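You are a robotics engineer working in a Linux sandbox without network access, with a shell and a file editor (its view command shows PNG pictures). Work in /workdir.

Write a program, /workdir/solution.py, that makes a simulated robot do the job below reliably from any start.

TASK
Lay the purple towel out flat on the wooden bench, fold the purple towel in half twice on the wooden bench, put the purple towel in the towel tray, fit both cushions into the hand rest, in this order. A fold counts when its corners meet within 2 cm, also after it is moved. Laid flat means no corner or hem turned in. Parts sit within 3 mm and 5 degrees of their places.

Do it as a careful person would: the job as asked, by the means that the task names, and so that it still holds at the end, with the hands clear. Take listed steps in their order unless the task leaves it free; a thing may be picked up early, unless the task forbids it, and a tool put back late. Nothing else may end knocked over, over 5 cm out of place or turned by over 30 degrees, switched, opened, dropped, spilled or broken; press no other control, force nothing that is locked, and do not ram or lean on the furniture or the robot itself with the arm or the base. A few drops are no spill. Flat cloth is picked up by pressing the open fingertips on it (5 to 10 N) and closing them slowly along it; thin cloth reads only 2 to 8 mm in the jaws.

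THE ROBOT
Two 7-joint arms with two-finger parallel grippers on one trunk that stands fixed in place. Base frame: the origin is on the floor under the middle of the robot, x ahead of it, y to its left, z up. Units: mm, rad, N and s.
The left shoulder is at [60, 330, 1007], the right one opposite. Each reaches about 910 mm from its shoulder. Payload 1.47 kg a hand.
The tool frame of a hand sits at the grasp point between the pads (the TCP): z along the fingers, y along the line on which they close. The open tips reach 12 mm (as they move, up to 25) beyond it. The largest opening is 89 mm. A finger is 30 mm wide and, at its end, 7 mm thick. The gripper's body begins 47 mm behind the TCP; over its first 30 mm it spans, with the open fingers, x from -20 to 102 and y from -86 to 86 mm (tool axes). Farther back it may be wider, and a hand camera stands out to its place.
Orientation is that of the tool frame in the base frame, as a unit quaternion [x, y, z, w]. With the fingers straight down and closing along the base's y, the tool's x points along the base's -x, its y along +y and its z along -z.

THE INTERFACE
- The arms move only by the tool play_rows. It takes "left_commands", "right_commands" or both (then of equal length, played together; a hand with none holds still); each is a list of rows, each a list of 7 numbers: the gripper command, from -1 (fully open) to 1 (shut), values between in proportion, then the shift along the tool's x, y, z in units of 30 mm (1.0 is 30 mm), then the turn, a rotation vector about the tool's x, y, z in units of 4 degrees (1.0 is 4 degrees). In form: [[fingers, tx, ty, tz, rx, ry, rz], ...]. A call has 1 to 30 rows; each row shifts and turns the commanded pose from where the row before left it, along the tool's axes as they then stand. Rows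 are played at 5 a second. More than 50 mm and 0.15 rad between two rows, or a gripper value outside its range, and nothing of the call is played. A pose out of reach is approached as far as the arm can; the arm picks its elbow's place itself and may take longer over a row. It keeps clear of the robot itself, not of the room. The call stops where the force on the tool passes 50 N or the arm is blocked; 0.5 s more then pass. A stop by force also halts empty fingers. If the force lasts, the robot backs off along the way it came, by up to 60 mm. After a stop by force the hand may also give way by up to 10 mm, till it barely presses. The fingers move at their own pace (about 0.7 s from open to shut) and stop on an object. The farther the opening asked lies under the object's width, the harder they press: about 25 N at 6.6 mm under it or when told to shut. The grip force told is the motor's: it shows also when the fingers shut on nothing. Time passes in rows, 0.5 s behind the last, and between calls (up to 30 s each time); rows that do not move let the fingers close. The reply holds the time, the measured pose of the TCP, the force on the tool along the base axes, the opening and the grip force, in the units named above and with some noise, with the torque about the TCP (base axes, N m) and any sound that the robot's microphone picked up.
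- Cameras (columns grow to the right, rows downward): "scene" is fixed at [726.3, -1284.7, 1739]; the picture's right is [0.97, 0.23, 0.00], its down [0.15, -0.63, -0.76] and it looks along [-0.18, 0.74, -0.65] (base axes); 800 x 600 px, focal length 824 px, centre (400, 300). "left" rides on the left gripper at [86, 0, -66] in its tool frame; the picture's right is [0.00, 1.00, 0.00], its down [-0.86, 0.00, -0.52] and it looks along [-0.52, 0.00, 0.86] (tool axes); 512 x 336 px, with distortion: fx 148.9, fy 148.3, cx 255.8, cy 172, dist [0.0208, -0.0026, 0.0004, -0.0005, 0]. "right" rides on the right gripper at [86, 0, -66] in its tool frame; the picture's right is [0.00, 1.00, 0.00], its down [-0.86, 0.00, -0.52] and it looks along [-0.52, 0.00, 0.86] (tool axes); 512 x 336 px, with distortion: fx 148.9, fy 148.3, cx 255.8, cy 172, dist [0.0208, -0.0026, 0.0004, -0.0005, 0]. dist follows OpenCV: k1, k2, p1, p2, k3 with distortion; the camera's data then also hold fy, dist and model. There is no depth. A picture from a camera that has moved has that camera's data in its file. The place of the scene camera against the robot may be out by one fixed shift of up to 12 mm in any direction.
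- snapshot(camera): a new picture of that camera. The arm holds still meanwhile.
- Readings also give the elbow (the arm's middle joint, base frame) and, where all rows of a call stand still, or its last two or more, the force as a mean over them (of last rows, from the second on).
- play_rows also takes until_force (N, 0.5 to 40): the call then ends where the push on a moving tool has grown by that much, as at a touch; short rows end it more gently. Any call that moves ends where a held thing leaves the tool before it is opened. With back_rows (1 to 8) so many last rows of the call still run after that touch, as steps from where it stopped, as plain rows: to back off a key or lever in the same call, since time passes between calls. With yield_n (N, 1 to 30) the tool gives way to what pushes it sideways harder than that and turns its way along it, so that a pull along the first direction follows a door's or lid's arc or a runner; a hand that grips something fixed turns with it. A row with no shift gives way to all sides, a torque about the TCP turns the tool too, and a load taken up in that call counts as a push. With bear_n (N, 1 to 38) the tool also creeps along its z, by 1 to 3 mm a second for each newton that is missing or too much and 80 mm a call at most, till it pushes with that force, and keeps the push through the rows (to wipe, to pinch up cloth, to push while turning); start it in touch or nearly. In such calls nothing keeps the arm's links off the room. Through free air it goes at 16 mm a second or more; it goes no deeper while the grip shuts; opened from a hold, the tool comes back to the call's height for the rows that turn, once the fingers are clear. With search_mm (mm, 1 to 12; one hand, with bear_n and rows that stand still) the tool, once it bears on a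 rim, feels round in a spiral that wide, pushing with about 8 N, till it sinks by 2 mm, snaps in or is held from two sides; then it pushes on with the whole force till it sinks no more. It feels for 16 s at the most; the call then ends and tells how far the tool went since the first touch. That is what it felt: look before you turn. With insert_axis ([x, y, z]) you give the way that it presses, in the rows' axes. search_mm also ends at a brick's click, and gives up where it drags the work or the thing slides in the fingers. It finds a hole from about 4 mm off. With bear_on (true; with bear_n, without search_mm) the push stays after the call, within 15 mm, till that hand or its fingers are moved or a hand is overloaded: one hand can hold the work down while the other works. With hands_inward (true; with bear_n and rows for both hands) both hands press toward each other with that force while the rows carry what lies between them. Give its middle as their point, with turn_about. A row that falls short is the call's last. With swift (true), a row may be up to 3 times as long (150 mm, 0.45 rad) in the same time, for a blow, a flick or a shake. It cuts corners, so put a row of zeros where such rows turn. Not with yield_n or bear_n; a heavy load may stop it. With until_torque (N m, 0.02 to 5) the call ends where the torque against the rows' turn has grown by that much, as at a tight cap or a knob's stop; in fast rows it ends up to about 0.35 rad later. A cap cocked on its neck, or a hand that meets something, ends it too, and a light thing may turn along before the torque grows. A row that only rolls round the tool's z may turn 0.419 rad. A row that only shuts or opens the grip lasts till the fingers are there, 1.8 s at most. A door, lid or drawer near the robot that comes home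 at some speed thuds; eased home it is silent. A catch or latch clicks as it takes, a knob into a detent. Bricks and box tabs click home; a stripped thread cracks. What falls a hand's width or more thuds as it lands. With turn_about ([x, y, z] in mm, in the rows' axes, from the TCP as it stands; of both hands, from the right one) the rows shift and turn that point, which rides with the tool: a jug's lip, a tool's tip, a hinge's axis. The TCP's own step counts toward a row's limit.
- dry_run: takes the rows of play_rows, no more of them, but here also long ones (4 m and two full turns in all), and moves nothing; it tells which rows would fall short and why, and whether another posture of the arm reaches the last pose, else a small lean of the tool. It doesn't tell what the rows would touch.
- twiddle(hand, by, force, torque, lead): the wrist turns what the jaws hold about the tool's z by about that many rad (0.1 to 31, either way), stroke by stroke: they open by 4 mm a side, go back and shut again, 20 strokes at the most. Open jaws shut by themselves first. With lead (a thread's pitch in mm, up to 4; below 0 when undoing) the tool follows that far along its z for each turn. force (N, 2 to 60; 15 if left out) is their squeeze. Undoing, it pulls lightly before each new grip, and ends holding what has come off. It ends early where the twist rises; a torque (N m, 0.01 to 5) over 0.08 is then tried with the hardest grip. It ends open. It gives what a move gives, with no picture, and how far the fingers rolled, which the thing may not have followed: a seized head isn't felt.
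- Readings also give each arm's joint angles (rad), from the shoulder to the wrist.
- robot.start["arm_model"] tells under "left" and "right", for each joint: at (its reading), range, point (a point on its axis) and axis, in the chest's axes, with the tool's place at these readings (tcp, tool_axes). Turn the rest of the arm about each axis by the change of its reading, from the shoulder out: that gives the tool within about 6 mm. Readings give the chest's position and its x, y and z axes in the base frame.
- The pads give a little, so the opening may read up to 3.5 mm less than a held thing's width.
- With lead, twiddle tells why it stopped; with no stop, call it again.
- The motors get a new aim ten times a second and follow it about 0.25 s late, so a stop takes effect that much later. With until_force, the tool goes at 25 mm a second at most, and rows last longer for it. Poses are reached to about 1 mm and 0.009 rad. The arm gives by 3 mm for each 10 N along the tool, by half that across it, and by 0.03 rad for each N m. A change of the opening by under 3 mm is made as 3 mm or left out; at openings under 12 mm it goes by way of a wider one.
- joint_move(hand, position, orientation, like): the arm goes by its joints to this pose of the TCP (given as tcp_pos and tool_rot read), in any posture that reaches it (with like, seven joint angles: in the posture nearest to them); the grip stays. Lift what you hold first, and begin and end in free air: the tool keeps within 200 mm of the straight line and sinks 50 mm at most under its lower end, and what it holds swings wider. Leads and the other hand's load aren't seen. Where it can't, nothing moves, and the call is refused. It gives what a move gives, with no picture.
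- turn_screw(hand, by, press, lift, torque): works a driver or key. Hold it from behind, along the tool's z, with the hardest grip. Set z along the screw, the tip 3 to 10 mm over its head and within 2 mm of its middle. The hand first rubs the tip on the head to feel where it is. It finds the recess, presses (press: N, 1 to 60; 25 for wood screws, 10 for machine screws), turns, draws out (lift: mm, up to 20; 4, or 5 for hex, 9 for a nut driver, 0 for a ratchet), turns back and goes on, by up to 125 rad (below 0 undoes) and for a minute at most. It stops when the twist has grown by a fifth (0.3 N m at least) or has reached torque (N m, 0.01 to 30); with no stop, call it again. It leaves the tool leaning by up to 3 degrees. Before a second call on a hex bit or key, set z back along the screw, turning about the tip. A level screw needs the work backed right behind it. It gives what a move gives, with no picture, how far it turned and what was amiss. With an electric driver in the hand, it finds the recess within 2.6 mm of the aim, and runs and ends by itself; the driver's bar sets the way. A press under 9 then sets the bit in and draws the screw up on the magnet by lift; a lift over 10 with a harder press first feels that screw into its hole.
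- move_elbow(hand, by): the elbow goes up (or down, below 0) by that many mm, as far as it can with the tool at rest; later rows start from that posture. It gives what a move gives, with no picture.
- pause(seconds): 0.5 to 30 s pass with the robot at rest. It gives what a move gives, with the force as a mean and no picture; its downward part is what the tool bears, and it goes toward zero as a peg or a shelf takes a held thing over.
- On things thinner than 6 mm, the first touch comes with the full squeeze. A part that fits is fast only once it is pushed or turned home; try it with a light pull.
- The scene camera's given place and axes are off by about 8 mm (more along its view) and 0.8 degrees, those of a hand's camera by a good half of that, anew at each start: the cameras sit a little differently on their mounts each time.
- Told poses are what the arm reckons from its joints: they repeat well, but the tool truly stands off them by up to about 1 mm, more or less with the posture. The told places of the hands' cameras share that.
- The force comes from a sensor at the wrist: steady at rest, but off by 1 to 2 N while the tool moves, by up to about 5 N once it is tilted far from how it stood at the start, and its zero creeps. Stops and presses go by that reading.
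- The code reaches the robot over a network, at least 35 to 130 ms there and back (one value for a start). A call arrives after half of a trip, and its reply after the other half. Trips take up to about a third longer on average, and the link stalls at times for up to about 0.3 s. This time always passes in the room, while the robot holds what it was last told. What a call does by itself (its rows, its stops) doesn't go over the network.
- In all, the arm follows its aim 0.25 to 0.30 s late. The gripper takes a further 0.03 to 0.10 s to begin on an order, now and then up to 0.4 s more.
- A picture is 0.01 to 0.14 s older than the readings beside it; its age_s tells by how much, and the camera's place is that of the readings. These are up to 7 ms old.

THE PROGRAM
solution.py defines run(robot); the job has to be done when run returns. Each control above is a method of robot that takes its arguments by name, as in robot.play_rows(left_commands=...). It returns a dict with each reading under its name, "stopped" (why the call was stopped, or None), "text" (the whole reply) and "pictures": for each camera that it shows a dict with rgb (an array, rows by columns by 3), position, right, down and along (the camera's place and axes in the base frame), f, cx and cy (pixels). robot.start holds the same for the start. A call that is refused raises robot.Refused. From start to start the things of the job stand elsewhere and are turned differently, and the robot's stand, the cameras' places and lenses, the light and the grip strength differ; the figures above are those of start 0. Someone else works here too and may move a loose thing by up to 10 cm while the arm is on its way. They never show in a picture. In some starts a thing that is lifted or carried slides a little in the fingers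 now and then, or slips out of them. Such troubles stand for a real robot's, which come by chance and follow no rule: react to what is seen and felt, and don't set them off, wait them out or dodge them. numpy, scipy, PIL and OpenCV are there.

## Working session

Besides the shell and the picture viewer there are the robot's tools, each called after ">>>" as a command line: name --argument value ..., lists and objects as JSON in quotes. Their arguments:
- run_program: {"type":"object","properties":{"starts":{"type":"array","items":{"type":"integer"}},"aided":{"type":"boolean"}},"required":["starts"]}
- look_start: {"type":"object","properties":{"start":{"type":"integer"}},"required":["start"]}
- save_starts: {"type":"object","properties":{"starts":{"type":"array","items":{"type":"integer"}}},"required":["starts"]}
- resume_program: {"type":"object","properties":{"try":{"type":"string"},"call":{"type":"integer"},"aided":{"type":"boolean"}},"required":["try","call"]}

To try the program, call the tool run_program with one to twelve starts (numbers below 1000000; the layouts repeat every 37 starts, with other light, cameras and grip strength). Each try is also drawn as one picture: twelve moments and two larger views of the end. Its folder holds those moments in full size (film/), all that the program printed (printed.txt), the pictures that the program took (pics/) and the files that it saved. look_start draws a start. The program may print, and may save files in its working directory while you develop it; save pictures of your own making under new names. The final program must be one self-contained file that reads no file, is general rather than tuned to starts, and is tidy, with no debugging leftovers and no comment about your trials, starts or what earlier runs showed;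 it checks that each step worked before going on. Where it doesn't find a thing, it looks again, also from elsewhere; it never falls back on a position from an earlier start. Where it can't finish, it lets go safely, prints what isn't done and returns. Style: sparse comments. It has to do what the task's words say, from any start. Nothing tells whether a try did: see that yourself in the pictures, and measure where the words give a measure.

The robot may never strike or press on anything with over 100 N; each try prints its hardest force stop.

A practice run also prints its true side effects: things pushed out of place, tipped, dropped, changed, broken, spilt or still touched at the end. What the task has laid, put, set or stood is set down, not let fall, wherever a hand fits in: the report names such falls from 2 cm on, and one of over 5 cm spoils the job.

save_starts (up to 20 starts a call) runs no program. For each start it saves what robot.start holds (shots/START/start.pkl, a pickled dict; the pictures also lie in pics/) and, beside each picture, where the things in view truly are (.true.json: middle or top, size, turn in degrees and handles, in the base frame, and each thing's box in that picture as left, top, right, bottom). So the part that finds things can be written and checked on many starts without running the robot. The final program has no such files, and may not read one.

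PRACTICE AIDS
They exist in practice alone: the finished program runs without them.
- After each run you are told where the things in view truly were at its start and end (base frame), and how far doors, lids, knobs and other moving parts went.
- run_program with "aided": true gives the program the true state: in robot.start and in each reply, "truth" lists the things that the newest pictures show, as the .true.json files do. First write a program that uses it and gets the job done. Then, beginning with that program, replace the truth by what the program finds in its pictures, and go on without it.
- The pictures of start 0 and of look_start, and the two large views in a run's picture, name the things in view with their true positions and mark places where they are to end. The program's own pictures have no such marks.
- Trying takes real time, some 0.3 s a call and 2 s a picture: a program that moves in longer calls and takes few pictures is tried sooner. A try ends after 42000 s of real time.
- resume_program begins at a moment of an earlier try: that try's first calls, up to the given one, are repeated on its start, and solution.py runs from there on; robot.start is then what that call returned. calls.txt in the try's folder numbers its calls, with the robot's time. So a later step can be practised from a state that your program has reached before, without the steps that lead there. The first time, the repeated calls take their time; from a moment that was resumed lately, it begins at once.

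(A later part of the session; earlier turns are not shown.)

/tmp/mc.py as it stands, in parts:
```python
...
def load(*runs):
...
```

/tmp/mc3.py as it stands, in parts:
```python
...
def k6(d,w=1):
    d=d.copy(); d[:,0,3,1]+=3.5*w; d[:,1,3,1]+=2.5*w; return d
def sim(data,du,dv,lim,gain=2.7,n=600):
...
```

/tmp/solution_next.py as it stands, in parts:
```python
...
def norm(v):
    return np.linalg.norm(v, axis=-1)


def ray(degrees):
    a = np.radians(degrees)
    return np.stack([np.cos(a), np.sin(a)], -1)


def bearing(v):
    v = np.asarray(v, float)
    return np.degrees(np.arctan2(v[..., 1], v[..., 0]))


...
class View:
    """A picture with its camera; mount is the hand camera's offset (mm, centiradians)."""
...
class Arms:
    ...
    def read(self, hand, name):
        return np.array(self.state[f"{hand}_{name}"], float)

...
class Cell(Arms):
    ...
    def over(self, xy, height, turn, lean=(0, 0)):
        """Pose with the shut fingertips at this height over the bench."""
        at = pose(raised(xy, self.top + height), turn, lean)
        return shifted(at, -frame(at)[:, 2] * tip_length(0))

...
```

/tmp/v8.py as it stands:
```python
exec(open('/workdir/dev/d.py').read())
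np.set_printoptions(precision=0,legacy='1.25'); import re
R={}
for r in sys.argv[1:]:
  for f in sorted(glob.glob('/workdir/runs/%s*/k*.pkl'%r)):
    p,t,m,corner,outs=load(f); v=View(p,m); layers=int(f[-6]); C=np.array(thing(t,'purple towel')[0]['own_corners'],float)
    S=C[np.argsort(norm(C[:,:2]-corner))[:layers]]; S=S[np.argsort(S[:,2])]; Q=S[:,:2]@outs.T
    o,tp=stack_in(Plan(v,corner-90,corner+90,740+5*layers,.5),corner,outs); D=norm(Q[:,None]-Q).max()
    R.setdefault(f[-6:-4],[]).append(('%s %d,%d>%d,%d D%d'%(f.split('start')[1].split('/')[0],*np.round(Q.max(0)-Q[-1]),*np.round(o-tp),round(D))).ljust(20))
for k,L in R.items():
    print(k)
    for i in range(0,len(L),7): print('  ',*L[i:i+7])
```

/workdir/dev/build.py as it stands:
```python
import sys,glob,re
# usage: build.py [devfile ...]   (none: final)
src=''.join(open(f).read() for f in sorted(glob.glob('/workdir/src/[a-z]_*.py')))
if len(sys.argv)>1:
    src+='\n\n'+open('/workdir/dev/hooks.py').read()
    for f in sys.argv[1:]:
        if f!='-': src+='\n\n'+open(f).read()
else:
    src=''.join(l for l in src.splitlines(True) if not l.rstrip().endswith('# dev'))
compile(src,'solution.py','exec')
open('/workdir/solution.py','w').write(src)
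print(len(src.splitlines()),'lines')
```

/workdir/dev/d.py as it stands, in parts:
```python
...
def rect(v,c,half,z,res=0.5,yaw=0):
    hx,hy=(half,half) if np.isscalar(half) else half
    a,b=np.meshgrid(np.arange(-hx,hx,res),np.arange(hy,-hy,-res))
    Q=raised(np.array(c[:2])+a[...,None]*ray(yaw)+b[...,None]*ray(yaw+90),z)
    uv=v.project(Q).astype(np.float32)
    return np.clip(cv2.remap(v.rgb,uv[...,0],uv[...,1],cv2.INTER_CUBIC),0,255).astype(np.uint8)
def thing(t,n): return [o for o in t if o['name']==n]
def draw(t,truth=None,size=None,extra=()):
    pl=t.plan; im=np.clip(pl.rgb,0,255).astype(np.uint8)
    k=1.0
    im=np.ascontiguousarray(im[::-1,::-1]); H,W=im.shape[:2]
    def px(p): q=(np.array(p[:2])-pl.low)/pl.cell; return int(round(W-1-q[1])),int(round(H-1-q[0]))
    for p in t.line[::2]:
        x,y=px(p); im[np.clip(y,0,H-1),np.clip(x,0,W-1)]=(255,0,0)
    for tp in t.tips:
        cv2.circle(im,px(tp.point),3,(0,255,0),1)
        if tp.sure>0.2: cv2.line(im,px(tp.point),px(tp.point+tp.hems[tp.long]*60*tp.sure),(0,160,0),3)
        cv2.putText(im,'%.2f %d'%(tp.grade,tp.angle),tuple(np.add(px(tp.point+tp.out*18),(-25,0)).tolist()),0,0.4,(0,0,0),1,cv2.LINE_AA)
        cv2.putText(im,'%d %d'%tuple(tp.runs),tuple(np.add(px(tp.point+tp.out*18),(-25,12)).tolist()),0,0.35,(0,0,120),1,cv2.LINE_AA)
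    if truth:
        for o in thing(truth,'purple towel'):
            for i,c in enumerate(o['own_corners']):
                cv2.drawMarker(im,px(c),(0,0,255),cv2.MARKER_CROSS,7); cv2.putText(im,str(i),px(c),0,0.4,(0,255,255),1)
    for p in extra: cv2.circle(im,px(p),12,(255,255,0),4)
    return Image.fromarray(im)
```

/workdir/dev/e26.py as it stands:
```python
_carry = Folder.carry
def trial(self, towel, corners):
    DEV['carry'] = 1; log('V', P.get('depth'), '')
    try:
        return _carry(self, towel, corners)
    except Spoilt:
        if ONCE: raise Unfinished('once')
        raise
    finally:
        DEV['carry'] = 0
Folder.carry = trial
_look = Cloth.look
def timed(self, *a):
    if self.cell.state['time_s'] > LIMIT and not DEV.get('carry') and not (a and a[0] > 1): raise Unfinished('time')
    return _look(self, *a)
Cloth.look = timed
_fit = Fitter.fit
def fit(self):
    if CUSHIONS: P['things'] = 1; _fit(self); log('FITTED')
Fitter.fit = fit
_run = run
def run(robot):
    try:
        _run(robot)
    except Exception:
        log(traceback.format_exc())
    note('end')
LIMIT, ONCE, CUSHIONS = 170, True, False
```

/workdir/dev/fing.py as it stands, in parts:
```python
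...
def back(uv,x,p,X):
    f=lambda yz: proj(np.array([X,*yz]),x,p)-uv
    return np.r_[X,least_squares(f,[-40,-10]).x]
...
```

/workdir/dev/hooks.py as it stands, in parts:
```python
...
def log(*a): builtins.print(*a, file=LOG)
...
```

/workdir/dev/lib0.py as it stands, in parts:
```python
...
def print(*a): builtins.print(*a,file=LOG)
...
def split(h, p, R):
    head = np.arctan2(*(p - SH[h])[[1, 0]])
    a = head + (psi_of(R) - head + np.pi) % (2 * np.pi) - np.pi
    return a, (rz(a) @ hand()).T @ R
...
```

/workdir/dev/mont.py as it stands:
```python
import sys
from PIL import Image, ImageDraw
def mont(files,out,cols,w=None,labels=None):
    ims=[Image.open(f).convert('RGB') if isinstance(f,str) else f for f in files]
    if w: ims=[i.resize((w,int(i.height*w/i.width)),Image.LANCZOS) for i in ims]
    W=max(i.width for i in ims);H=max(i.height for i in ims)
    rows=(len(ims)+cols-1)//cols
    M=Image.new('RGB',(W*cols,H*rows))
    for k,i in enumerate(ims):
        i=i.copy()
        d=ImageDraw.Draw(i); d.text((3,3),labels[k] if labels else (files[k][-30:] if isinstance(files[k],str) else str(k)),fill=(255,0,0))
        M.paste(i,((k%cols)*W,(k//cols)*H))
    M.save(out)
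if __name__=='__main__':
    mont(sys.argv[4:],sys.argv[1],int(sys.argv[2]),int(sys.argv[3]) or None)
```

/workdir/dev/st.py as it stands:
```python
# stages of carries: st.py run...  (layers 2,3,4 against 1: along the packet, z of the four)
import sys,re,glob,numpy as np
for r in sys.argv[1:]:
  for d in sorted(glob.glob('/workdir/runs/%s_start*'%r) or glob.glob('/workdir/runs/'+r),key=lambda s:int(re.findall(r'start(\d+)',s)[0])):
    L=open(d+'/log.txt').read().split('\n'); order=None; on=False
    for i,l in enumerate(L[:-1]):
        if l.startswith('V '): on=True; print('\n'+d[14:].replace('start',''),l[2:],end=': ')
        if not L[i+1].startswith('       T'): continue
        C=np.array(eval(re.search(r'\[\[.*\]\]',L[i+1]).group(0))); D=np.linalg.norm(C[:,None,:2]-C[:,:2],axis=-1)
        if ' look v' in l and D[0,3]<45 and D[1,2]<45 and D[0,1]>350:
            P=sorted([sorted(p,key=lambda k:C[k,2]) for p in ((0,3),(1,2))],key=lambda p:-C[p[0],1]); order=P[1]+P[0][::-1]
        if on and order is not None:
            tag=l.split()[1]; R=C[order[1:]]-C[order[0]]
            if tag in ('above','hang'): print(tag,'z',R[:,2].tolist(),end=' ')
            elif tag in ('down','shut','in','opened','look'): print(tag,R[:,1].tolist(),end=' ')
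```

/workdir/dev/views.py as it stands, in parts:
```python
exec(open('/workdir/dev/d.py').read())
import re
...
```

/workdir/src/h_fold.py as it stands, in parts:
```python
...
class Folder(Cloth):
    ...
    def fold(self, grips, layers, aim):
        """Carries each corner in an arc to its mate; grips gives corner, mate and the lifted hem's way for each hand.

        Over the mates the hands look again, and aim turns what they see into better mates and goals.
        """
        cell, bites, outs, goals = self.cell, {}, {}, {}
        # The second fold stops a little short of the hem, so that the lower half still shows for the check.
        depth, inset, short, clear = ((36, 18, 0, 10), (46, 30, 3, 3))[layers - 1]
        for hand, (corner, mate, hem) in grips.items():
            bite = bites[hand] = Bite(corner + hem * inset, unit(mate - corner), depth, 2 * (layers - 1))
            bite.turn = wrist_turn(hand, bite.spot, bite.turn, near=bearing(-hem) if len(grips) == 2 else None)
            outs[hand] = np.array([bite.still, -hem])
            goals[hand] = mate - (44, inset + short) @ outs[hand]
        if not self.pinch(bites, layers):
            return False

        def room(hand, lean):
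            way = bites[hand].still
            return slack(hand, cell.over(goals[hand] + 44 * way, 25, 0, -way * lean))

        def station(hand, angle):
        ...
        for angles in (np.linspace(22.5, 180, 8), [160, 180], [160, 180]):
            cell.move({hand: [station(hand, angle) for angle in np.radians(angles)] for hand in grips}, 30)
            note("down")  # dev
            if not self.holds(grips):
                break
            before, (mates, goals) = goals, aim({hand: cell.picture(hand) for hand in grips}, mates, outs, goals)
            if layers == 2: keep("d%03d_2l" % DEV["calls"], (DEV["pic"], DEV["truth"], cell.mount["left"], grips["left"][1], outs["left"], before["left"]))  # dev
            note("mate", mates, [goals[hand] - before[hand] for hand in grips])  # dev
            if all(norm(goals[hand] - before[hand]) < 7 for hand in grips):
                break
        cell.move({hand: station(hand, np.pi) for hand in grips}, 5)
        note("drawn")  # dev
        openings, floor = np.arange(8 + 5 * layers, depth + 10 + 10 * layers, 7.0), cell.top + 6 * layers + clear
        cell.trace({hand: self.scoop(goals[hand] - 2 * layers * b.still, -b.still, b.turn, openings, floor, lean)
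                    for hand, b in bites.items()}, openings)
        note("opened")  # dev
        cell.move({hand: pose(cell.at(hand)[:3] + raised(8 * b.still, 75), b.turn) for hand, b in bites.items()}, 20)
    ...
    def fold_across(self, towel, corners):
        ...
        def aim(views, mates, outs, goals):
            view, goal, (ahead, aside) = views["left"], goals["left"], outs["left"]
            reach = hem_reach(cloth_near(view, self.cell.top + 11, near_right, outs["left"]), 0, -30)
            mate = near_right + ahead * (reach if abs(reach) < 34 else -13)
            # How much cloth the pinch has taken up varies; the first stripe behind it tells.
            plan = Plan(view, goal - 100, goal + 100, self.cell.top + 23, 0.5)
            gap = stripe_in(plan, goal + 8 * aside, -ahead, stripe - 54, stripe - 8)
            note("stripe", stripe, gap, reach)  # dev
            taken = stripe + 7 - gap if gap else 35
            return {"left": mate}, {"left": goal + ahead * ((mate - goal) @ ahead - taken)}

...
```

```bash
cd /workdir && cp -r src /tmp/src_061 && python3 - <<'E'
p='src/h_fold.py'; s=open(p).read()
def rep(a,b):
    global s
    assert s.count(a)==1,a
    s=s.replace(a,b)
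rep('''        depth, inset, short, clear = ((36, 18, 0, 10), (46, 30, 3, 3))[layers - 1]
''','''        depth, inset, short, clear = ((36, 18, 0, 10), (46, 30, 3, 3))[layers - 1]
        # Two layers are landed early and then drawn on, since they would shift if they were pushed back.
        early, leeway = ((0, 7), (10, 12))[layers - 1]
''')
rep('goals[hand] = mate - (44, inset + short) @ outs[hand]','goals[hand] = mate - (44 + early, inset + short) @ outs[hand]')
rep('cell.over(goals[hand] + 44 * way, 25, 0, -way * lean)','cell.over(goals[hand] + (44 + early) * way, 25, 0, -way * lean)')
rep('if all(norm(goals[hand] - before[hand]) < 7 for hand in grips):','if all(norm(goals[hand] - before[hand] - 0.6 * early * b.still) < leeway for hand, b in bites.items()):')
rep('taken = stripe + 7 - gap if gap else 35','taken = stripe + 6 - gap if gap else 35')
open(p,'w').write(s)
E
python3 dev/build.py && cp solution.py /tmp/solution_next.py; awk 'length>120' solution.py | wc -l; python3 dev/build.py dev/e26.py && python3 -c "import ast;ast.parse(open('solution.py').read())"
```

```text
1476 lines
0
1660 lines
```

>>> run_program --starts '[0,3,105,10,9,107,28,33,23,14,71,24]' --aided true

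```text
start 0: the program ran to its end; ended at 219 s after 94 calls; force stops 0; side effects: none; picture: runs/062_start0/film.png
truly, at the start (base frame, mm): purple towel middle [491.0, 141.0, 762.0], its own corners [[407.0, 194.0, 743.0], [494.0, 86.0, 743.0], [607.0, 109.0, 743.0], [438.0, 219.0, 755.0]], 26% lying open; wooden bench top [730.0, -145.0, 740.0], turned 90.0 degrees; mani tray top [500.0, -501.0, 744.0], turned -94.0 degrees; hand rest middle [845.0, -401.0, 769.0], turned -79.0 degrees; cushion middle [708.0, -434.0, 756.0], turned -70.0 degrees; cushion middle [711.0, -568.0, 756.0], turned -34.0 degrees; towel tray middle [500.0, -501.0, 751.0], turned -94.0 degrees
truly, at the end (base frame, mm): purple towel middle [556.0, 48.0, 743.0], its own corners [[687.0, -152.0, 749.0], [701.0, 240.0, 749.0], [427.0, 250.0, 743.0], [415.0, -144.0, 743.0]], 100% lying open; wooden bench top [730.0, -145.0, 740.0], turned 90.0 degrees; mani tray top [500.0, -501.0, 744.0], turned -94.0 degrees; hand rest middle [845.0, -401.0, 769.0], turned -79.0 degrees; cushion middle [708.0, -434.0, 756.0], turned -70.0 degrees; cushion middle [711.0, -568.0, 756.0], turned -34.0 degrees; towel tray middle [500.0, -501.0, 751.0], turned -94.0 degrees
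Stopped (time): the towel is not folded twice and in its tray, and the cushions are not both in the hand rest.

start 3: the program ran to its end; ended at 265 s after 141 calls; force stops 0; side effects: none; picture: runs/062_start3/film.png
truly, at the start (base frame, mm): purple towel middle [473.0, 315.0, 763.0], its own corners [[389.0, 372.0, 743.0], [473.0, 262.0, 743.0], [588.0, 283.0, 743.0], [430.0, 395.0, 749.0]], 25% lying open; wooden bench top [630.0, -45.0, 740.0], turned 90.0 degrees; mani tray top [404.0, -390.0, 744.0], turned -93.0 degrees; hand rest middle [698.0, -374.0, 769.0], turned -96.0 degrees; cushion middle [597.0, -315.0, 756.0], turned -84.0 degrees; cushion middle [589.0, -460.0, 756.0], turned -90.0 degrees; towel tray middle [404.0, -390.0, 751.0], turned -93.0 degrees
truly, at the end (base frame, mm): purple towel middle [398.0, -378.0, 758.0], its own corners [[299.0, -317.0, 758.0], [294.0, -326.0, 757.0], [304.0, -321.0, 747.0], [309.0, -326.0, 765.0]], 25% lying open; wooden bench top [630.0, -45.0, 740.0], turned 90.0 degrees; mani tray top [404.0, -390.0, 744.0], turned -93.0 degrees; hand rest middle [698.0, -374.0, 769.0], turned -96.0 degrees; cushion middle [597.0, -315.0, 756.0], turned -84.0 degrees; cushion middle [589.0, -460.0, 756.0], turned -90.0 degrees; towel tray middle [404.0, -390.0, 751.0], turned -93.0 degrees
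Stopped (once): the towel is not folded twice and in its tray, and the cushions are not both in the hand rest.

start 105: the program ran to its end; ended at 243 s after 139 calls; force stops 0; side effects: none; picture: runs/062_start105/film.png
truly, at the start (base frame, mm): purple towel middle [431.0, 245.0, 762.0], its own corners [[365.0, 317.0, 743.0], [414.0, 191.0, 743.0], [535.0, 182.0, 748.0], [444.0, 394.0, 743.0]], 28% lying open; wooden bench top [630.0, -145.0, 740.0], turned 90.0 degrees; mani tray top [390.0, -513.0, 744.0], turned -100.0 degrees; hand rest middle [737.0, -399.0, 769.0], turned 79.0 degrees; cushion middle [605.0, -382.0, 756.0], turned -78.0 degrees; cushion middle [621.0, -576.0, 756.0], turned -63.0 degrees; towel tray middle [390.0, -513.0, 751.0], turned -100.0 degrees
truly, at the end (base frame, mm): purple towel middle [388.0, -509.0, 758.0], its own corners [[305.0, -428.0, 760.0], [299.0, -433.0, 757.0], [309.0, -430.0, 748.0], [319.0, -436.0, 765.0]], 26% lying open; wooden bench top [630.0, -145.0, 740.0], turned 90.0 degrees; mani tray top [390.0, -513.0, 744.0], turned -100.0 degrees; hand rest middle [737.0, -399.0, 769.0], turned 79.0 degrees; cushion middle [605.0, -382.0, 756.0], turned -78.0 degrees; cushion middle [621.0, -576.0, 756.0], turned -63.0 degrees; towel tray middle [390.0, -513.0, 751.0], turned -100.0 degrees
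Stopped (once): the towel is not folded twice and in its tray, and the cushions are not both in the hand rest.

start 10: the program ran to its end; ended at 260 s after 140 calls; force stops 0; side effects: none; picture: runs/062_start10/film.png
truly, at the start (base frame, mm): purple towel middle [433.0, 198.0, 763.0], its own corners [[352.0, 258.0, 743.0], [432.0, 145.0, 743.0], [546.0, 176.0, 746.0], [390.0, 277.0, 750.0]], 25% lying open; wooden bench top [680.0, -145.0, 740.0], turned 90.0 degrees; mani tray top [466.0, -504.0, 744.0], turned -90.0 degrees; hand rest middle [757.0, -530.0, 769.0], turned -100.0 degrees; cushion middle [653.0, -440.0, 756.0], turned -87.0 degrees; cushion middle [655.0, -569.0, 756.0], turned -87.0 degrees; towel tray middle [466.0, -504.0, 751.0], turned -90.0 degrees
truly, at the end (base frame, mm): purple towel middle [461.0, -499.0, 758.0], its own corners [[360.0, -440.0, 760.0], [357.0, -447.0, 756.0], [365.0, -444.0, 749.0], [371.0, -443.0, 768.0]], 26% lying open; wooden bench top [680.0, -145.0, 740.0], turned 90.0 degrees; mani tray top [466.0, -504.0, 744.0], turned -90.0 degrees; hand rest middle [757.0, -530.0, 769.0], turned -100.0 degrees; cushion middle [653.0, -440.0, 756.0], turned -87.0 degrees; cushion middle [655.0, -569.0, 756.0], turned -87.0 degrees; towel tray middle [466.0, -504.0, 751.0], turned -90.0 degrees

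start 9: the program ran to its end; ended at 297 s after 147 calls; force stops 0; side effects: none; picture: runs/062_start9/film.png
truly, at the start (base frame, mm): purple towel middle [481.0, 165.0, 761.0], its own corners [[418.0, 242.0, 743.0], [457.0, 109.0, 743.0], [576.0, 89.0, 743.0], [512.0, 314.0, 744.0]], 29% lying open; wooden bench top [730.0, -145.0, 740.0], turned 90.0 degrees; mani tray top [487.0, -515.0, 744.0], turned -93.0 degrees; hand rest middle [835.0, -424.0, 769.0], turned -178.0 degrees; cushion middle [689.0, -468.0, 756.0], turned -87.0 degrees; cushion middle [698.0, -580.0, 756.0], turned 22.0 degrees; towel tray middle [487.0, -515.0, 751.0], turned -93.0 degrees
truly, at the end (base frame, mm): purple towel middle [477.0, -512.0, 758.0], its own corners [[401.0, -444.0, 769.0], [392.0, -431.0, 747.0], [390.0, -441.0, 753.0], [394.0, -437.0, 761.0]], 25% lying open; wooden bench top [730.0, -145.0, 740.0], turned 90.0 degrees; mani tray top [487.0, -515.0, 744.0], turned -93.0 degrees; hand rest middle [835.0, -424.0, 769.0], turned -178.0 degrees; cushion middle [689.0, -468.0, 756.0], turned -87.0 degrees; cushion middle [698.0, -580.0, 756.0], turned 22.0 degrees; towel tray middle [487.0, -515.0, 751.0], turned -93.0 degrees
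Stopped (once): the towel is not folded twice and in its tray, and the cushions are not both in the hand rest.

start 107: the program ran to its end; ended at 256 s after 130 calls; force stops 0; side effects: none; picture: runs/062_start107/film.png
truly, at the start (base frame, mm): purple towel middle [500.0, 375.0, 762.0], its own corners [[429.0, 444.0, 743.0], [489.0, 320.0, 743.0], [604.0, 308.0, 743.0], [468.0, 460.0, 748.0]], 26% lying open; wooden bench top [730.0, 5.0, 740.0], turned 90.0 degrees; mani tray top [506.0, -354.0, 744.0], turned -92.0 degrees; hand rest middle [838.0, -376.0, 769.0], turned 74.0 degrees; cushion middle [725.0, -272.0, 756.0], turned -95.0 degrees; cushion middle [719.0, -387.0, 756.0], turned -82.0 degrees; towel tray middle [506.0, -354.0, 751.0], turned -92.0 degrees
truly, at the end (base frame, mm): purple towel middle [498.0, -353.0, 759.0], its own corners [[414.0, -284.0, 759.0], [407.0, -289.0, 754.0], [406.0, -273.0, 748.0], [431.0, -285.0, 764.0]], 25% lying open; wooden bench top [730.0, 5.0, 740.0], turned 90.0 degrees; mani tray top [506.0, -354.0, 744.0], turned -92.0 degrees; hand rest middle [838.0, -376.0, 769.0], turned 74.0 degrees; cushion middle [725.0, -272.0, 756.0], turned -95.0 degrees; cushion middle [719.0, -387.0, 756.0], turned -82.0 degrees; towel tray middle [506.0, -354.0, 751.0], turned -92.0 degrees
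Stopped (once): the towel is not folded twice and in its tray, and the cushions are not both in the hand rest.

start 28: the program ran to its end; ended at 289 s after 139 calls; force stops 0; side effects: none; picture: runs/062_start28/film.png
truly, at the start (base frame, mm): purple towel middle [476.0, 199.0, 762.0], its own corners [[392.0, 253.0, 743.0], [479.0, 146.0, 743.0], [592.0, 173.0, 744.0], [424.0, 276.0, 750.0]], 25% lying open; wooden bench top [630.0, -145.0, 740.0], turned 90.0 degrees; mani tray top [378.0, -513.0, 744.0], turned -93.0 degrees; hand rest middle [742.0, -401.0, 769.0], turned -107.0 degrees; cushion middle [599.0, -429.0, 756.0], turned -105.0 degrees; cushion middle [610.0, -576.0, 756.0], turned -52.0 degrees; towel tray middle [378.0, -513.0, 751.0], turned -93.0 degrees
truly, at the end (base frame, mm): purple towel middle [375.0, -506.0, 758.0], its own corners [[290.0, -454.0, 769.0], [291.0, -431.0, 747.0], [290.0, -432.0, 752.0], [288.0, -432.0, 758.0]], 24% lying open; wooden bench top [630.0, -145.0, 740.0], turned 90.0 degrees; mani tray top [378.0, -513.0, 744.0], turned -93.0 degrees; hand rest middle [742.0, -401.0, 769.0], turned -107.0 degrees; cushion middle [599.0, -429.0, 756.0], turned -105.0 degrees; cushion middle [610.0, -576.0, 756.0], turned -52.0 degrees; towel tray middle [378.0, -513.0, 751.0], turned -93.0 degrees
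Stopped (once): the towel is not folded twice and in its tray, and the cushions are not both in the hand rest.

start 33: the program ran to its end; ended at 261 s after 139 calls; force stops 0; side effects: none; picture: runs/062_start33/film.png
truly, at the start (base frame, mm): purple towel middle [500.0, 375.0, 762.0], its own corners [[429.0, 444.0, 743.0], [489.0, 320.0, 743.0], [604.0, 308.0, 743.0], [468.0, 460.0, 748.0]], 26% lying open; wooden bench top [730.0, 5.0, 740.0], turned 90.0 degrees; mani tray top [506.0, -354.0, 744.0], turned -92.0 degrees; hand rest middle [838.0, -376.0, 769.0], turned 74.0 degrees; cushion middle [725.0, -272.0, 756.0], turned -95.0 degrees; cushion middle [719.0, -387.0, 756.0], turned -82.0 degrees; towel tray middle [506.0, -354.0, 751.0], turned -92.0 degrees
truly, at the end (base frame, mm): purple towel middle [498.0, -353.0, 758.0], its own corners [[400.0, -286.0, 760.0], [399.0, -292.0, 754.0], [403.0, -293.0, 748.0], [416.0, -287.0, 767.0]], 25% lying open; wooden bench top [730.0, 5.0, 740.0], turned 90.0 degrees; mani tray top [506.0, -354.0, 744.0], turned -92.0 degrees; hand rest middle [838.0, -376.0, 769.0], turned 74.0 degrees; cushion middle [725.0, -272.0, 756.0], turned -95.0 degrees; cushion middle [719.0, -387.0, 756.0], turned -82.0 degrees; towel tray middle [506.0, -354.0, 751.0], turned -92.0 degrees

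start 23: the program ran to its end; ended at 199 s after 81 calls; force stops 0; side effects: none; picture: runs/062_start23/film.png
truly, at the start (base frame, mm): purple towel middle [426.0, 240.0, 763.0], its own corners [[365.0, 317.0, 743.0], [407.0, 186.0, 742.0], [525.0, 183.0, 743.0], [408.0, 331.0, 753.0]], 25% lying open; wooden bench top [630.0, -95.0, 740.0], turned 90.0 degrees; mani tray top [398.0, -441.0, 744.0], turned -94.0 degrees; hand rest middle [721.0, -521.0, 769.0], turned -95.0 degrees; cushion middle [590.0, -345.0, 756.0], turned -93.0 degrees; cushion middle [621.0, -476.0, 756.0], turned -95.0 degrees; towel tray middle [398.0, -441.0, 751.0], turned -94.0 degrees
truly, at the end (base frame, mm): purple towel middle [453.0, 69.0, 749.0], its own corners [[464.0, -29.0, 743.0], [449.0, 307.0, 748.0], [476.0, 87.0, 748.0], [468.0, -168.0, 743.0]], 60% lying open; wooden bench top [630.0, -95.0, 740.0], turned 90.0 degrees; mani tray top [398.0, -441.0, 744.0], turned -94.0 degrees; hand rest middle [721.0, -521.0, 769.0], turned -95.0 degrees; cushion middle [590.0, -345.0, 756.0], turned -93.0 degrees; cushion middle [621.0, -476.0, 756.0], turned -95.0 degrees; towel tray middle [398.0, -441.0, 751.0], turned -94.0 degrees
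Stopped (time): the towel is not folded twice and in its tray, and the cushions are not both in the hand rest.

start 14: the program ran to its end; ended at 240 s after 126 calls; force stops 0; side effects: none; picture: runs/062_start14/film.png
truly, at the start (base frame, mm): purple towel middle [378.0, 256.0, 762.0], its own corners [[298.0, 318.0, 743.0], [369.0, 201.0, 743.0], [487.0, 198.0, 743.0], [379.0, 408.0, 743.0]], 28% lying open; wooden bench top [630.0, -45.0, 740.0], turned 90.0 degrees; mani tray top [405.0, -377.0, 744.0], turned -85.0 degrees; hand rest middle [704.0, -359.0, 769.0], turned 92.0 degrees; cushion middle [597.0, -290.0, 756.0], turned -93.0 degrees; cushion middle [600.0, -450.0, 756.0], turned -86.0 degrees; towel tray middle [405.0, -377.0, 751.0], turned -85.0 degrees
truly, at the end (base frame, mm): purple towel middle [401.0, -375.0, 758.0], its own corners [[299.0, -318.0, 760.0], [300.0, -323.0, 754.0], [304.0, -323.0, 747.0], [314.0, -321.0, 769.0]], 25% lying open; wooden bench top [630.0, -45.0, 740.0], turned 90.0 degrees; mani tray top [405.0, -377.0, 744.0], turned -85.0 degrees; hand rest middle [704.0, -359.0, 769.0], turned 92.0 degrees; cushion middle [597.0, -290.0, 756.0], turned -93.0 degrees; cushion middle [600.0, -450.0, 756.0], turned -86.0 degrees; towel tray middle [405.0, -377.0, 751.0], turned -85.0 degrees

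start 71: the program ran to its end; ended at 262 s after 141 calls; force stops 0; side effects: none; picture: runs/062_start71/film.png
truly, at the start (base frame, mm): purple towel middle [449.0, 349.0, 762.0], its own corners [[384.0, 421.0, 743.0], [432.0, 295.0, 743.0], [554.0, 284.0, 746.0], [462.0, 498.0, 743.0]], 28% lying open; wooden bench top [730.0, 5.0, 740.0], turned 90.0 degrees; mani tray top [485.0, -363.0, 744.0], turned -87.0 degrees; hand rest middle [838.0, -241.0, 769.0], turned 43.0 degrees; cushion middle [681.0, -250.0, 756.0], turned -109.0 degrees; cushion middle [713.0, -420.0, 756.0], turned -83.0 degrees; towel tray middle [485.0, -363.0, 751.0], turned -87.0 degrees
truly, at the end (base frame, mm): purple towel middle [476.0, -361.0, 760.0], its own corners [[382.0, -301.0, 759.0], [381.0, -299.0, 753.0], [381.0, -300.0, 747.0], [403.0, -299.0, 768.0]], 23% lying open; wooden bench top [730.0, 5.0, 740.0], turned 90.0 degrees; mani tray top [485.0, -363.0, 744.0], turned -87.0 degrees; hand rest middle [838.0, -241.0, 769.0], turned 43.0 degrees; cushion middle [681.0, -250.0, 756.0], turned -109.0 degrees; cushion middle [713.0, -420.0, 756.0], turned -83.0 degrees; towel tray middle [485.0, -363.0, 751.0], turned -87.0 degrees
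Stopped (once): the towel is not folded twice and in its tray, and the cushions are not both in the hand rest.

start 24: the program ran to its end; ended at 263 s after 137 calls; force stops 0; side effects: none; picture: runs/062_start24/film.png
truly, at the start (base frame, mm): purple towel middle [452.0, 279.0, 763.0], its own corners [[380.0, 347.0, 743.0], [443.0, 226.0, 743.0], [558.0, 220.0, 743.0], [422.0, 364.0, 752.0]], 25% lying open; wooden bench top [680.0, -95.0, 740.0], turned 90.0 degrees; mani tray top [455.0, -467.0, 744.0], turned -93.0 degrees; hand rest middle [794.0, -458.0, 769.0], turned -71.0 degrees; cushion middle [650.0, -378.0, 756.0], turned -108.0 degrees; cushion middle [671.0, -515.0, 756.0], turned -108.0 degrees; towel tray middle [455.0, -467.0, 751.0], turned -93.0 degrees
truly, at the end (base frame, mm): purple towel middle [452.0, -463.0, 758.0], its own corners [[358.0, -391.0, 758.0], [357.0, -399.0, 753.0], [361.0, -398.0, 747.0], [374.0, -395.0, 768.0]], 25% lying open; wooden bench top [680.0, -95.0, 740.0], turned 90.0 degrees; mani tray top [455.0, -467.0, 744.0], turned -93.0 degrees; hand rest middle [794.0, -458.0, 769.0], turned -71.0 degrees; cushion middle [650.0, -378.0, 756.0], turned -108.0 degrees; cushion middle [671.0, -515.0, 756.0], turned -108.0 degrees; towel tray middle [455.0, -467.0, 751.0], turned -93.0 degrees
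```

```bash
cd /workdir && python3 /tmp/f2.py 062; python3 /tmp/st.py 062; python3 /tmp/v8.py 062; for d in runs/062_start*; do echo $d "$(grep -a 'check right 4\|spoilt' $d/log.txt | cut -c3-60 | tr '\n' '|')"; done
```

```text
062  71 w 11.1  8.5 cor -10                  Fz  6  3              pre3   2  -5  u   1  -3 -13 v   0   0  -3 z 29
062 107 w 12.8 12.8 cor  -9                  Fz  4  2              pre3   3  -5  u   0  -4 -10 v  -6   4  -3 z 23
062  10 w  8.1  7.2 cor  -6                  Fz  7  3              pre3   6 -10  u  10  -6  -5 v  -2   4  -8 z 31
062  28 w  8.0  7.0 cor  -6                  Fz  4  2              pre3  17   0  u   0   3 -17 v   1  -2  -5 z 34
062   3 w  9.5  8.0 cor  -5                  Fz  4  2              pre3  10 -13  u   9  -5  -4 v  -4   6 -13 z 26
062  24 w  8.4  7.1 cor  -5                  Fz  5  3              pre3   7 -10  u   7  -4 -11 v  -1   6  -8 z 30
062  33 w  9.6  8.0 cor  -5                  Fz  7  3              pre3   6  -7  u   6  -3  -7 v  -1   6  -7 z 29
062   9 w  8.4  7.1 cor  -5                  Fz  5  3              pre3  10  -4  u   5   0 -10 v  -2  -2  -2 z 30
062 105 w  8.4  7.1 cor  -5                  Fz  4  2              pre3  11 -10  u   8  -5  -7 v  -1   2  -7 z 24
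062  14 w  8.1  7.3 cor  -1                  Fz  4  3              pre3  10  -6  u   5   1  -6 v  -1   1  -7 z 30
062  3 |  9 -5 -4/ -4  6-13 |  6 -1-14/ -9 12  5 |  8  0-16/ -4 16  5 |  9 -4-16/ -5 10 -3 |21 None 
062  9 |  5  0-10/ -2 -2 -2 |  4 -2 -8/ -3  2  1 | -1  0-10/ -7 10  4 | -1 -3-11/-10  5 -4 |18 None 
062 10 | 10 -6 -5/ -2  4 -8 |  7 -3-10/ -4 11 -0 |  9 -0-14/ -1 13  8 |  7 -4-15/ -2  7 -0 |20 None 
062 14 |  5  1 -6/ -1  1 -7 |  4  0-10/ -0  4  1 |  4  5-15/  1 10  5 |  4  1-15/ -0  5 -2 |15 None 
062 24 |  7 -4-11/ -1  6 -8 |  6 -3-15/ -2 11 -0 |  4 -0-19/  1 15  6 |  4 -4-18/ -0  8 -2 |23 None 
062 28 |  0  3-17/  1 -2 -5 |  0  2-14/  2  3 -4 |  2  5-12/  1  4  1 |  1  2 -6/ -1 -0-21 |23 None 
062 33 |  6 -3 -7/ -1  6 -7 |  5 -0-15/ -2 11  3 |  4  4-18/  0 12 10 |  4 -1-19/  0  7  2 |22 None 
062 71 |  1 -3-13/  0  0 -3 |  1 -2-21/ -0  2 10 |  0  1-21/  3  2 14 |  0 -1-21/  1 -2  4 |22 None 
062 105 |  8 -5 -7/ -1  2 -7 |  8 -5-13/ -2  8  1 |  8 -3-15/ -1 11  5 |  6 -4-17/ -3  7 -2 |22 None 
062 107 |  0 -4-10/ -6  4 -3 | -2 -3-14/ -7  7  6 | -6 -2-17/-10 13 13 | -5 -5-17/-15  7  3 |28 None 
2l
   10 8,0>0,0 D12       105 11,0>0,0 D15     107 2,0>0,0 D2       14 10,0>0,0 D12      24 7,0>0,0 D8        28 12,1>0,0 D12      3 8,0>0,0 D14       
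   33 6,0>0,0 D8        71 2,0>0,0 D5        9 11,0>11,0 D12     
2r
   10 0,3>0,3 D9        105 0,2>0,3 D7       107 0,7>1,6 D7       14 0,3>0,0 D4        24 0,2>0,1 D6        28 0,0>0,0 D1        3 0,4>0,2 D10       
   33 0,2>0,0 D5        71 0,1>0,0 D1        9 0,3>0,2 D4        
4l
   10 11,7>16,1 D12     105 12,7>15,0 D13    107 14,5>14,0 D15    14 6,7>12,1 D9       24 15,6>15,0 D15     28 17,7>14,6 D18     3 9,13>18,4 D14     
   33 10,7>12,0 D10     71 16,2>16,1 D16     9 10,6>12,1 D11     
4r
   10 19,1>18,1 D20     10 14,3>16,2 D15     105 22,4>22,2 D22    105 20,5>20,3 D20    107 25,11>29,6 D28   14 15,4>16,2 D15     24 22,2>22,0 D23    
   24 17,3>16,1 D17     28 3,23>0,24 D23     3 21,5>20,6 D21      3 15,8>30,8 D15      33 21,0>20,0 D22     33 17,0>16,0 D18     71 22,1>23,0 D22    
   9 14,11>16,10 D18    9 11,13>14,12 D16   
runs/062_start0 
runs/062_start10 check right 4 [19.  1.] 16.5|check right 4 [16.  2.] 15.5|
runs/062_start105 check right 4 [22.   2.5] 18.5|check right 4 [19.5  3. ] 17.0|
runs/062_start107 check right 4 [29.   6.5] 27.0|
runs/062_start14 check right 4 [15.5  2.5] 14.0|
runs/062_start23 
runs/062_start24 check right 4 [21.5  0.5] 18.5|check right 4 [16.  1.] 14.5|
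runs/062_start28 check right 4 [ 0.  24.5] 0.0|
runs/062_start3 check right 4 [20.5  6. ] 18.5|check right 4 [30.   8.5] 13.5|
runs/062_start33 check right 4 [20.  0.] 18.5|check right 4 [16.  0.] 15.0|
runs/062_start71 check right 4 [23.5  0. ] 21.0|
runs/062_start9 check right 4 [16.  10.5] 14.5|check right 4 [14.  11.5] 13.5|
```

```bash
cd /workdir && cat > /tmp/f3.py <<'E'
import sys,glob,re,ast,numpy as np
for r in sys.argv[1:]:
  rows=[]
  for f in sorted(glob.glob('/workdir/runs/%s_start*/log.txt'%r)):
    L=open(f).read().split('\n'); s=f.split('start')[1].split('/')[0]
    def T(i): return np.array(ast.literal_eval(re.search(r'T (\[\[.*\]\])',L[i]).group(1)),float)
    for i,l in enumerate(L):
        if not l.startswith('* lean'): continue
        j=max(k for k in range(i) if ' shut ' in L[k])
        if ' r [' in L[j]: continue
        d=next(k for k in range(i,i+30) if ' drawn ' in L[k]); e=next(k for k in range(i,i+30) if ' released ' in L[k]); p=max(k for k in range(j) if ' press ' in L[k])
        dn=[k for k in range(i,d) if ' down ' in L[k]]
        P0,N,D,E=T(p+1),T(dn[0]+1),T(d+1),T(e+1)
        right=np.argsort(P0[:,1])[:2]; l1=right[np.argmin(P0[right,2])]; o=[l1,3-l1,(3-l1)^1,l1^1]
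        y=lambda k:float(re.search(r' l \[([^\]]*)\]',L[k]).group(1).split()[1])
        mate=[np.array(re.findall(r'array\(\[([^\]]*)\]\)',x)[0].split(','),float) for x in L[i:d] if x.startswith('* mate')][0]
        gap=[x.split()[2:4] for x in L[i:d] if x.startswith('* stripe')][0]
        g=float(gap[0])-float(gap[1]) if gap[1]!='None' else np.nan
        row=(len(dn),g,N[o[1],1]-mate[1],N[o[1],1]-P0[o[1],1],y(d)-y(dn[0]),D[o[1],1]-N[o[1],1],E[o[1],1]-D[o[1],1],y(d)-E[o[2],1],y(d)-E[o[3],1],E[o[1],1]-E[o[2],1])
        rows.append(row)
        if r=='062': print(r,s.rjust(3),' '.join('%6.1f'%x for x in row))
  R=np.array(rows); print(r,'n stripe-gap L2-mate L2move(down) hand L2(drawn) L2(rel) reach3 reach4 L3-L2')
  for m in (R[:,0]==1,R[:,0]>1):
    if m.any(): print('  ',m.sum(),' '.join('%6.1f'%x for x in np.nanmean(R[m],0)))
E
python3 /tmp/f3.py 043 059 060 061 062
```

```text
043 n stripe-gap L2-mate L2move(down) hand L2(drawn) L2(rel) reach3 reach4 L3-L2
   7    1.0   30.9    3.7    7.3    4.6    3.3   -5.6   32.2   22.7    4.9
   2    2.0   33.5    2.3   12.5   15.0   -6.5   -0.5   46.2   27.2   10.0
059 n stripe-gap L2-mate L2move(down) hand L2(drawn) L2(rel) reach3 reach4 L3-L2
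   8    1.0   30.4    2.5    5.6    2.5    0.8   -2.8   33.4   22.4    5.8
   4    2.2   33.9    1.6    9.8   16.8   -4.0   -0.5   45.5   31.5    4.5
060 n stripe-gap L2-mate L2move(down) hand L2(drawn) L2(rel) reach3 reach4 L3-L2
   6    1.0   30.2    3.0    6.3    3.6    2.2   -2.8   32.5   23.3    6.2
   3    2.0   34.0    0.9    9.0   12.3   -3.0   -2.0   43.2   26.5    5.7
061 n stripe-gap L2-mate L2move(down) hand L2(drawn) L2(rel) reach3 reach4 L3-L2
   5    1.0   29.2    1.5    5.4    2.8    1.4   -2.6   31.8   20.6    5.6
   6    2.3   33.8    1.1    7.7   15.5   -4.0   -7.0   54.4   31.3   10.3
062  10    1.0   32.0    4.9    9.0   -4.5   -7.0   -2.0   25.4   20.4   -6.0
062 105    1.0   32.1    2.7   10.0   -2.9   -4.0   -4.0   28.8   21.8   -5.0
062 107    1.0   29.7    0.1    6.0   -5.6   -6.0   -3.0   35.4   25.4   -4.0
062  14    1.0   34.6    4.5   10.0   -0.2    0.0   -3.0   31.1   25.1    1.0
062  24    1.0   31.8    3.6    9.0   -2.1   -2.0   -8.0   24.2   13.2   -4.0
062  28    1.0   28.8    1.2   10.0   -3.5   -4.0   -1.0   32.3   15.3    3.0
062   3    1.0   32.4    3.9    7.0   -3.7   -5.0   -1.0   26.9   22.9   -5.0
062  33    1.0   32.9    3.2    7.0   -1.5   -3.0   -3.0   29.1   22.1   -3.0
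062  71    1.0   30.6   -1.5    4.0   -6.7   -7.0   -1.0   32.5   19.5   -3.0
062   9    1.0   31.5    2.9    7.0   -1.7   -2.0   -1.0   30.6   20.6    0.0
062 n stripe-gap L2-mate L2move(down) hand L2(drawn) L2(rel) reach3 reach4 L3-L2
   10    1.0   31.6    2.5    7.9   -3.2   -4.0   -2.7   29.6   20.6   -2.6
```

```bash
cd /workdir && cat > /tmp/mc4.py <<'E'
exec(open('/tmp/mc3.py').read().split('for name,d')[0])
d62=load('062'); d62[:,0,2:,0]+=9; d62[:,1,2:,0]+=7.5
for name,d in (('061+062',np.concatenate([load('061'),d62])),('all rise',np.concatenate([load('061'),d62,k6(load('059','060'))]))):
    print(name,len(d))
    for lim in ((16,17),(17,17.5),(17,18),(17,18.5),(18,19)):
        print(str(lim).ljust(11),' '.join('%s:%s'%((du,dv),sim(d,du,dv,np.array(lim),3.2)) for du,dv in ((0,2),(0,0),(0,-2),(0,-4),(-2,0),(-2,-2),(2,0))))
E
python3 /tmp/mc4.py; for s in 23 0; do echo == $s; grep -a '^\[\|^\* drag\|^\* spread' runs/062_start$s/log.txt | grep -a 'look\|drag \|spread\|laid\|taut\|lifted' | cut -c1-150; done
```

```text
061+062 17
(16, 17)    (0, 2):0.55/ 5.4% (0, 0):0.52/ 2.5% (0, -2):0.48/ 1.1% (0, -4):0.42/ 0.4% (-2, 0):0.54/ 2.6% (-2, -2):0.50/ 1.0% (2, 0):0.45/ 2.6%
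(17, 17.5)  (0, 2):0.58/ 5.9% (0, 0):0.57/ 3.7% (0, -2):0.51/ 1.5% (0, -4):0.45/ 0.8% (-2, 0):0.59/ 3.4% (-2, -2):0.54/ 1.6% (2, 0):0.48/ 3.1%
(17, 18)    (0, 2):0.61/ 6.7% (0, 0):0.58/ 3.2% (0, -2):0.54/ 1.9% (0, -4):0.47/ 0.9% (-2, 0):0.61/ 3.4% (-2, -2):0.58/ 2.0% (2, 0):0.50/ 4.0%
(17, 18.5)  (0, 2):0.64/ 6.8% (0, 0):0.61/ 4.1% (0, -2):0.57/ 2.1% (0, -4):0.51/ 1.2% (-2, 0):0.65/ 4.1% (-2, -2):0.60/ 2.4% (2, 0):0.52/ 4.1%
(18, 19)    (0, 2):0.66/ 8.9% (0, 0):0.64/ 5.4% (0, -2):0.59/ 3.2% (0, -4):0.53/ 2.1% (-2, 0):0.67/ 6.1% (-2, -2):0.64/ 3.5% (2, 0):0.56/ 5.3%
all rise 34
(16, 17)    (0, 2):0.50/ 4.0% (0, 0):0.47/ 2.1% (0, -2):0.41/ 1.0% (0, -4):0.35/ 0.6% (-2, 0):0.48/ 2.1% (-2, -2):0.43/ 0.9% (2, 0):0.41/ 2.1%
(17, 17.5)  (0, 2):0.54/ 5.3% (0, 0):0.50/ 2.5% (0, -2):0.45/ 1.6% (0, -4):0.38/ 0.9% (-2, 0):0.52/ 3.3% (-2, -2):0.47/ 1.6% (2, 0):0.44/ 2.6%
(17, 18)    (0, 2):0.57/ 5.3% (0, 0):0.53/ 3.0% (0, -2):0.48/ 1.9% (0, -4):0.41/ 1.5% (-2, 0):0.55/ 3.4% (-2, -2):0.50/ 2.0% (2, 0):0.46/ 2.7%
(17, 18.5)  (0, 2):0.60/ 5.8% (0, 0):0.56/ 3.7% (0, -2):0.51/ 2.4% (0, -4):0.44/ 1.6% (-2, 0):0.59/ 4.1% (-2, -2):0.54/ 2.4% (2, 0):0.50/ 3.5%
(18, 19)    (0, 2):0.63/ 7.7% (0, 0):0.60/ 5.1% (0, -2):0.54/ 3.3% (0, -4):0.47/ 2.8% (-2, 0):0.62/ 5.8% (-2, -2):0.56/ 4.0% (2, 0):0.53/ 5.0%
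== 23
[13] look v01 area 0.26 [([347, 169], 0.03), ([412, 131], 0.09), ([476, 149], 0.0), ([523, 184], 0.0), ([423, 367], 0.06), ([372, 336], 0.0)]
* drag left [482.3 196.4] [ 470. -165.] 74 -69 True True
[23] look v02 area 0.56 [([392, -83], 0.0), ([431, -197], 0.14), ([653, -3], 0.9), ([474, 194], 0.31), ([388, 105], 0.0), ([368, 53], 0.0)]
* spread [(array([475.3, 151.2]), 0, -25, True, 45), (array([610.1,  -3. ]), -91, -24, True, 45)] 280.0 False
[28] lifted t=61.9 wall=352 l [ 318.4   40.4 1168.1  -20.   -32.2  -11.1] sw0 F[ 0.6 -0.3 -0.6] w4.0 g8 r [ 392.1 -156.7 1167.5 -109.9  -32.3  -11.9] 
[29] taut t=63.2 wall=367 l [ 315.3   47.4 1170.6  -20.1  -32.4  -11.9] sw0 F[ 1.  -1.8 -0.7] w4.0 g8 r [ 393.  -163.5 1170.4 -110.1  -32.4  -11.7] sw
[30] laid t=69.2 wall=444 l [717.8 193.  777.3 -24.8   0.1  -0.1] sw9 F[ 0.4 -1.3 -0.1] w3.6 g8 r [ 783.4  -21.1  782.5 -114.8   24.8   10.6] sw8 F[-0
[35] look v03 area 0.96 [([473, -195], 0.97), ([783, -57], 0.03), ([730, 218], 0.74), ([367, 61], 0.87)]
* spread [(array([710.7, 180.4]), -27, 162, True, 45), (array([407.2,  45.3]), 68, -23, True, 45)] 400.0 True
[41] lifted t=99.1 wall=665 l [ 363.1  203.1 1048.6  102.4  -23.4    0.2] sw0 F[-0.2 -0.3 -0.4] w4.0 g28 r [ 365.2 -132.8 1050.7   49.7  -23.1   -0.4]
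[42] taut t=100.6 wall=683 l [ 363.7  210.4 1051.5  102.2  -23.3   -0.2] sw0 F[-0.1 -2.8 -0.3] w4.0 g28 r [ 364.7 -140.4 1052.6   49.6  -23.1   -0.3] 
[43] laid t=105.2 wall=742 l [676.8 210.8 778.8 135.2  -0.    0.3] sw0 F[-1.  -1.8  3.3] w4.0 g28 r [ 673.9 -137.6  774.9   44.9   -0.4    0.2] sw4 F[
[51] look v04 area 0.99 [([421, -144], 0.95), ([700, -155], 0.93), ([714, 237], 0.05), ([700, 242], 0.0), ([450, 257], 0.84)]
* spread [(array([476.5, 223.6]), -143, 98, True, 45), (array([ 453. , -115.7]), 133, -88, True, 45)] 400.0 True
[58] lifted t=139.1 wall=928 l [ 431.2  214.9  877.4 -111.9   -9.1    0.4] sw0 F[-0.2 -0.1 -0.6] w4.3 g4 r [ 418.2 -122.1  877.2  104.9   -9.3    0.2]
[58] taut t=139.1 wall=928 l [ 431.2  214.9  877.4 -111.9   -9.1    0.4] sw0 F[-0.2 -0.1 -0.6] w4.3 g4 r [ 418.2 -122.1  877.2  104.9   -9.3    0.2] s
[58] laid t=139.1 wall=928 l [ 431.2  214.9  877.4 -111.9   -9.1    0.4] sw0 F[-0.2 -0.1 -0.6] w4.3 g4 r [ 418.2 -122.1  877.2  104.9   -9.3    0.2] s
[70] look v05 area 0.50 [([360, 54], 0.0), ([450, -206], 0.0), ([572, 130], 0.01), ([489, 210], 0.0), ([409, 193], 0.0), ([373, 161], 0.0), ([338, 145
* drag left [ 451.4 -194. ] [ 470. -165.] -96 7 False False
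== 0
[13] look v01 area 0.26 [([416, 158], 0.0), ([424, 115], 0.0), ([424, 109], 0.0), ([452, 37], 0.03), ([517, 37], 0.0), ([568, 56], 0.03), ([611, 107],
* drag left [598.8 107. ] [ 470. -165.] 3 -98 False True
[25] look v02 area 0.41 [([460, -162], 0.0), ([486, -170], 0.0), ([629, 156], 0.93), ([425, 202], 0.0), ([421, 142], 0.0), ([419, 92], 0.0), ([417, 87
* spread [(array([590.3, 139.1]), -66, 21, True, 45), (array([514.8, -22.5]), -136, 29, True, 17)] 400.0 False
[36] look v03 area 0.42 [([468, -166], 0.0), ([489, -167], 0.0), ([625, 158], 0.47), ([422, 200], 0.0), ([420, 141], 0.0), ([417, 92], 0.0)]
* drag left [587.7 137.5] [ 470. -165.] -61 -117 True False
[49] look v04 area 0.64 [([332, -5], 0.05), ([459, -206], 0.02), ([474, -210], 0.0), ([432, 260], 0.94)]
* spread [(array([434.4, 217.5]), 3, 17, True, 90), (array([ 467.9, -168. ]), 9, 11, True, 90)] 488.0 False
[56] lifted t=119.5 wall=608 l [346.7 147.6 999.8  16.1 -17.9  -6. ] sw6 F[-0.2 -1.  -1. ] w3.6 g25 r [ 480.2 -218.8  999.2   17.8  -17.3   -6.6] sw2 
[57] taut t=121.5 wall=633 l [ 337.5  177.  1002.2   16.5  -17.3   -6.2] sw6 F[ 0.  -2.8 -0.9] w3.6 g25 r [ 492.7 -248.8 1002.4   17.8  -17.7   -6.5] 
[58] laid t=125.5 wall=684 l [584.5 263.8 774.5  19.8  -0.1  -0.2] sw6 F[ 0.  -1.8 -0.1] w3.6 g25 r [ 736.6 -156.3  776.    20.2    3.     0.9] sw12 F
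[63] look v05 area 0.64 [([589, -62], 0.0), ([745, -190], 0.05), ([766, -171], 0.0), ([604, 284], 0.69), ([448, 54], 0.79)]
* spread [(array([605.4, 241.4]), 2, 153, True, 45), (array([490.2,  62.8]), -78, -37, True, 45)] 280.0 True
[69] lifted t=154.4 wall=876 l [ 317.4   41.5 1166.9  110.   -32.4  -11.8] sw0 F[ 0.2 -0.8 -1.4] w4.1 g9 r [ 395.3 -158.3 1167.2 -107.6  -32.6  -11.9]
[70] taut t=156.0 wall=893 l [ 314.    53.7 1170.3  111.   -31.8  -11.8] sw0 F[ 0.8 -3.  -1.5] w4.1 g8 r [ 395.1 -170.5 1169.9 -107.5  -32.1  -11.7] s
[71] laid t=162.0 wall=953 l [714.9 196.8 773.7 148.3  -0.3   0.1] sw5 F[ 0.2 -1.3 -0.4] w4.1 g8 r [ 786.1  -28.   779.5 -114.9   21.7    9.2] sw0 F[-
[79] look v06 area 0.93 [([481, -185], 0.96), ([770, -56], 0.05), ([736, 225], 0.97), ([364, 73], 0.99)]
* spread [(array([716.6, 187.8]), -27, 162, True, 45), (array([404.3,  58.1]), 69, -24, True, 45)] 400.0 True
[85] lifted t=198.9 wall=1189 l [ 363.8  201.2 1049.   102.2  -23.7    0. ] sw2 F[-0.2 -0.7 -1.5] w4.4 g25 r [ 363.5 -133.6 1047.7   49.7  -23.4   -0.
[86] taut t=200.7 wall=1215 l [ 364.9  215.2 1052.2  102.5  -23.2   -0.2] sw2 F[ 0.  -3.3 -1.7] w4.4 g26 r [ 364.6 -146.3 1052.5   49.7  -23.2    0.1]
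[87] laid t=205.9 wall=1280 l [675.  215.9 774.5 135.1   0.    0.4] sw4 F[-0.2 -0.8 -0.7] w4.4 g25 r [ 675.1 -142.8  774.8   45.3   -0.3    0. ] sw4 F
```

```bash
cd /workdir && cat > /tmp/vv.py <<'E'
exec(open('/workdir/dev/d.py').read())
ims=[]
for f in sys.argv[2:]:
    p,t,m,corner,outs=load(f); v=View(p,m); C=np.array(thing(t,'purple towel')[0]['own_corners'],float)
    yaw=bearing(outs[0]); im=np.ascontiguousarray(rect(v,corner,60,760,0.3,yaw))
    for c in C[np.argsort(C[:,2])]:
        q=np.array([(c[:2]-corner)@ray(yaw),(c[:2]-corner)@ray(yaw+90)]); cv2.drawMarker(im,(int((q[0]+60)/.3),int((60-q[1])/.3)),(255,0,0) if c[2]==C[:,2].max() else (0,255,0),cv2.MARKER_CROSS,7)
    cv2.putText(im,f.split('runs/')[1][:22],(4,14),0,0.5,(0,0,0),1,cv2.LINE_AA); ims.append(im)
while len(ims)%3: ims.append(ims[0]*0)
Image.fromarray(np.vstack([np.hstack(ims[i:i+3]) for i in range(0,len(ims),3)])).save(sys.argv[1])
E
python3 /tmp/vv.py /tmp/a.png runs/062_start3/k*4r.pkl runs/061_start23/k*4r.pkl runs/062_start9/k*4r.pkl runs/062_start28/k*4r.pkl
```

```text
(no output)
```

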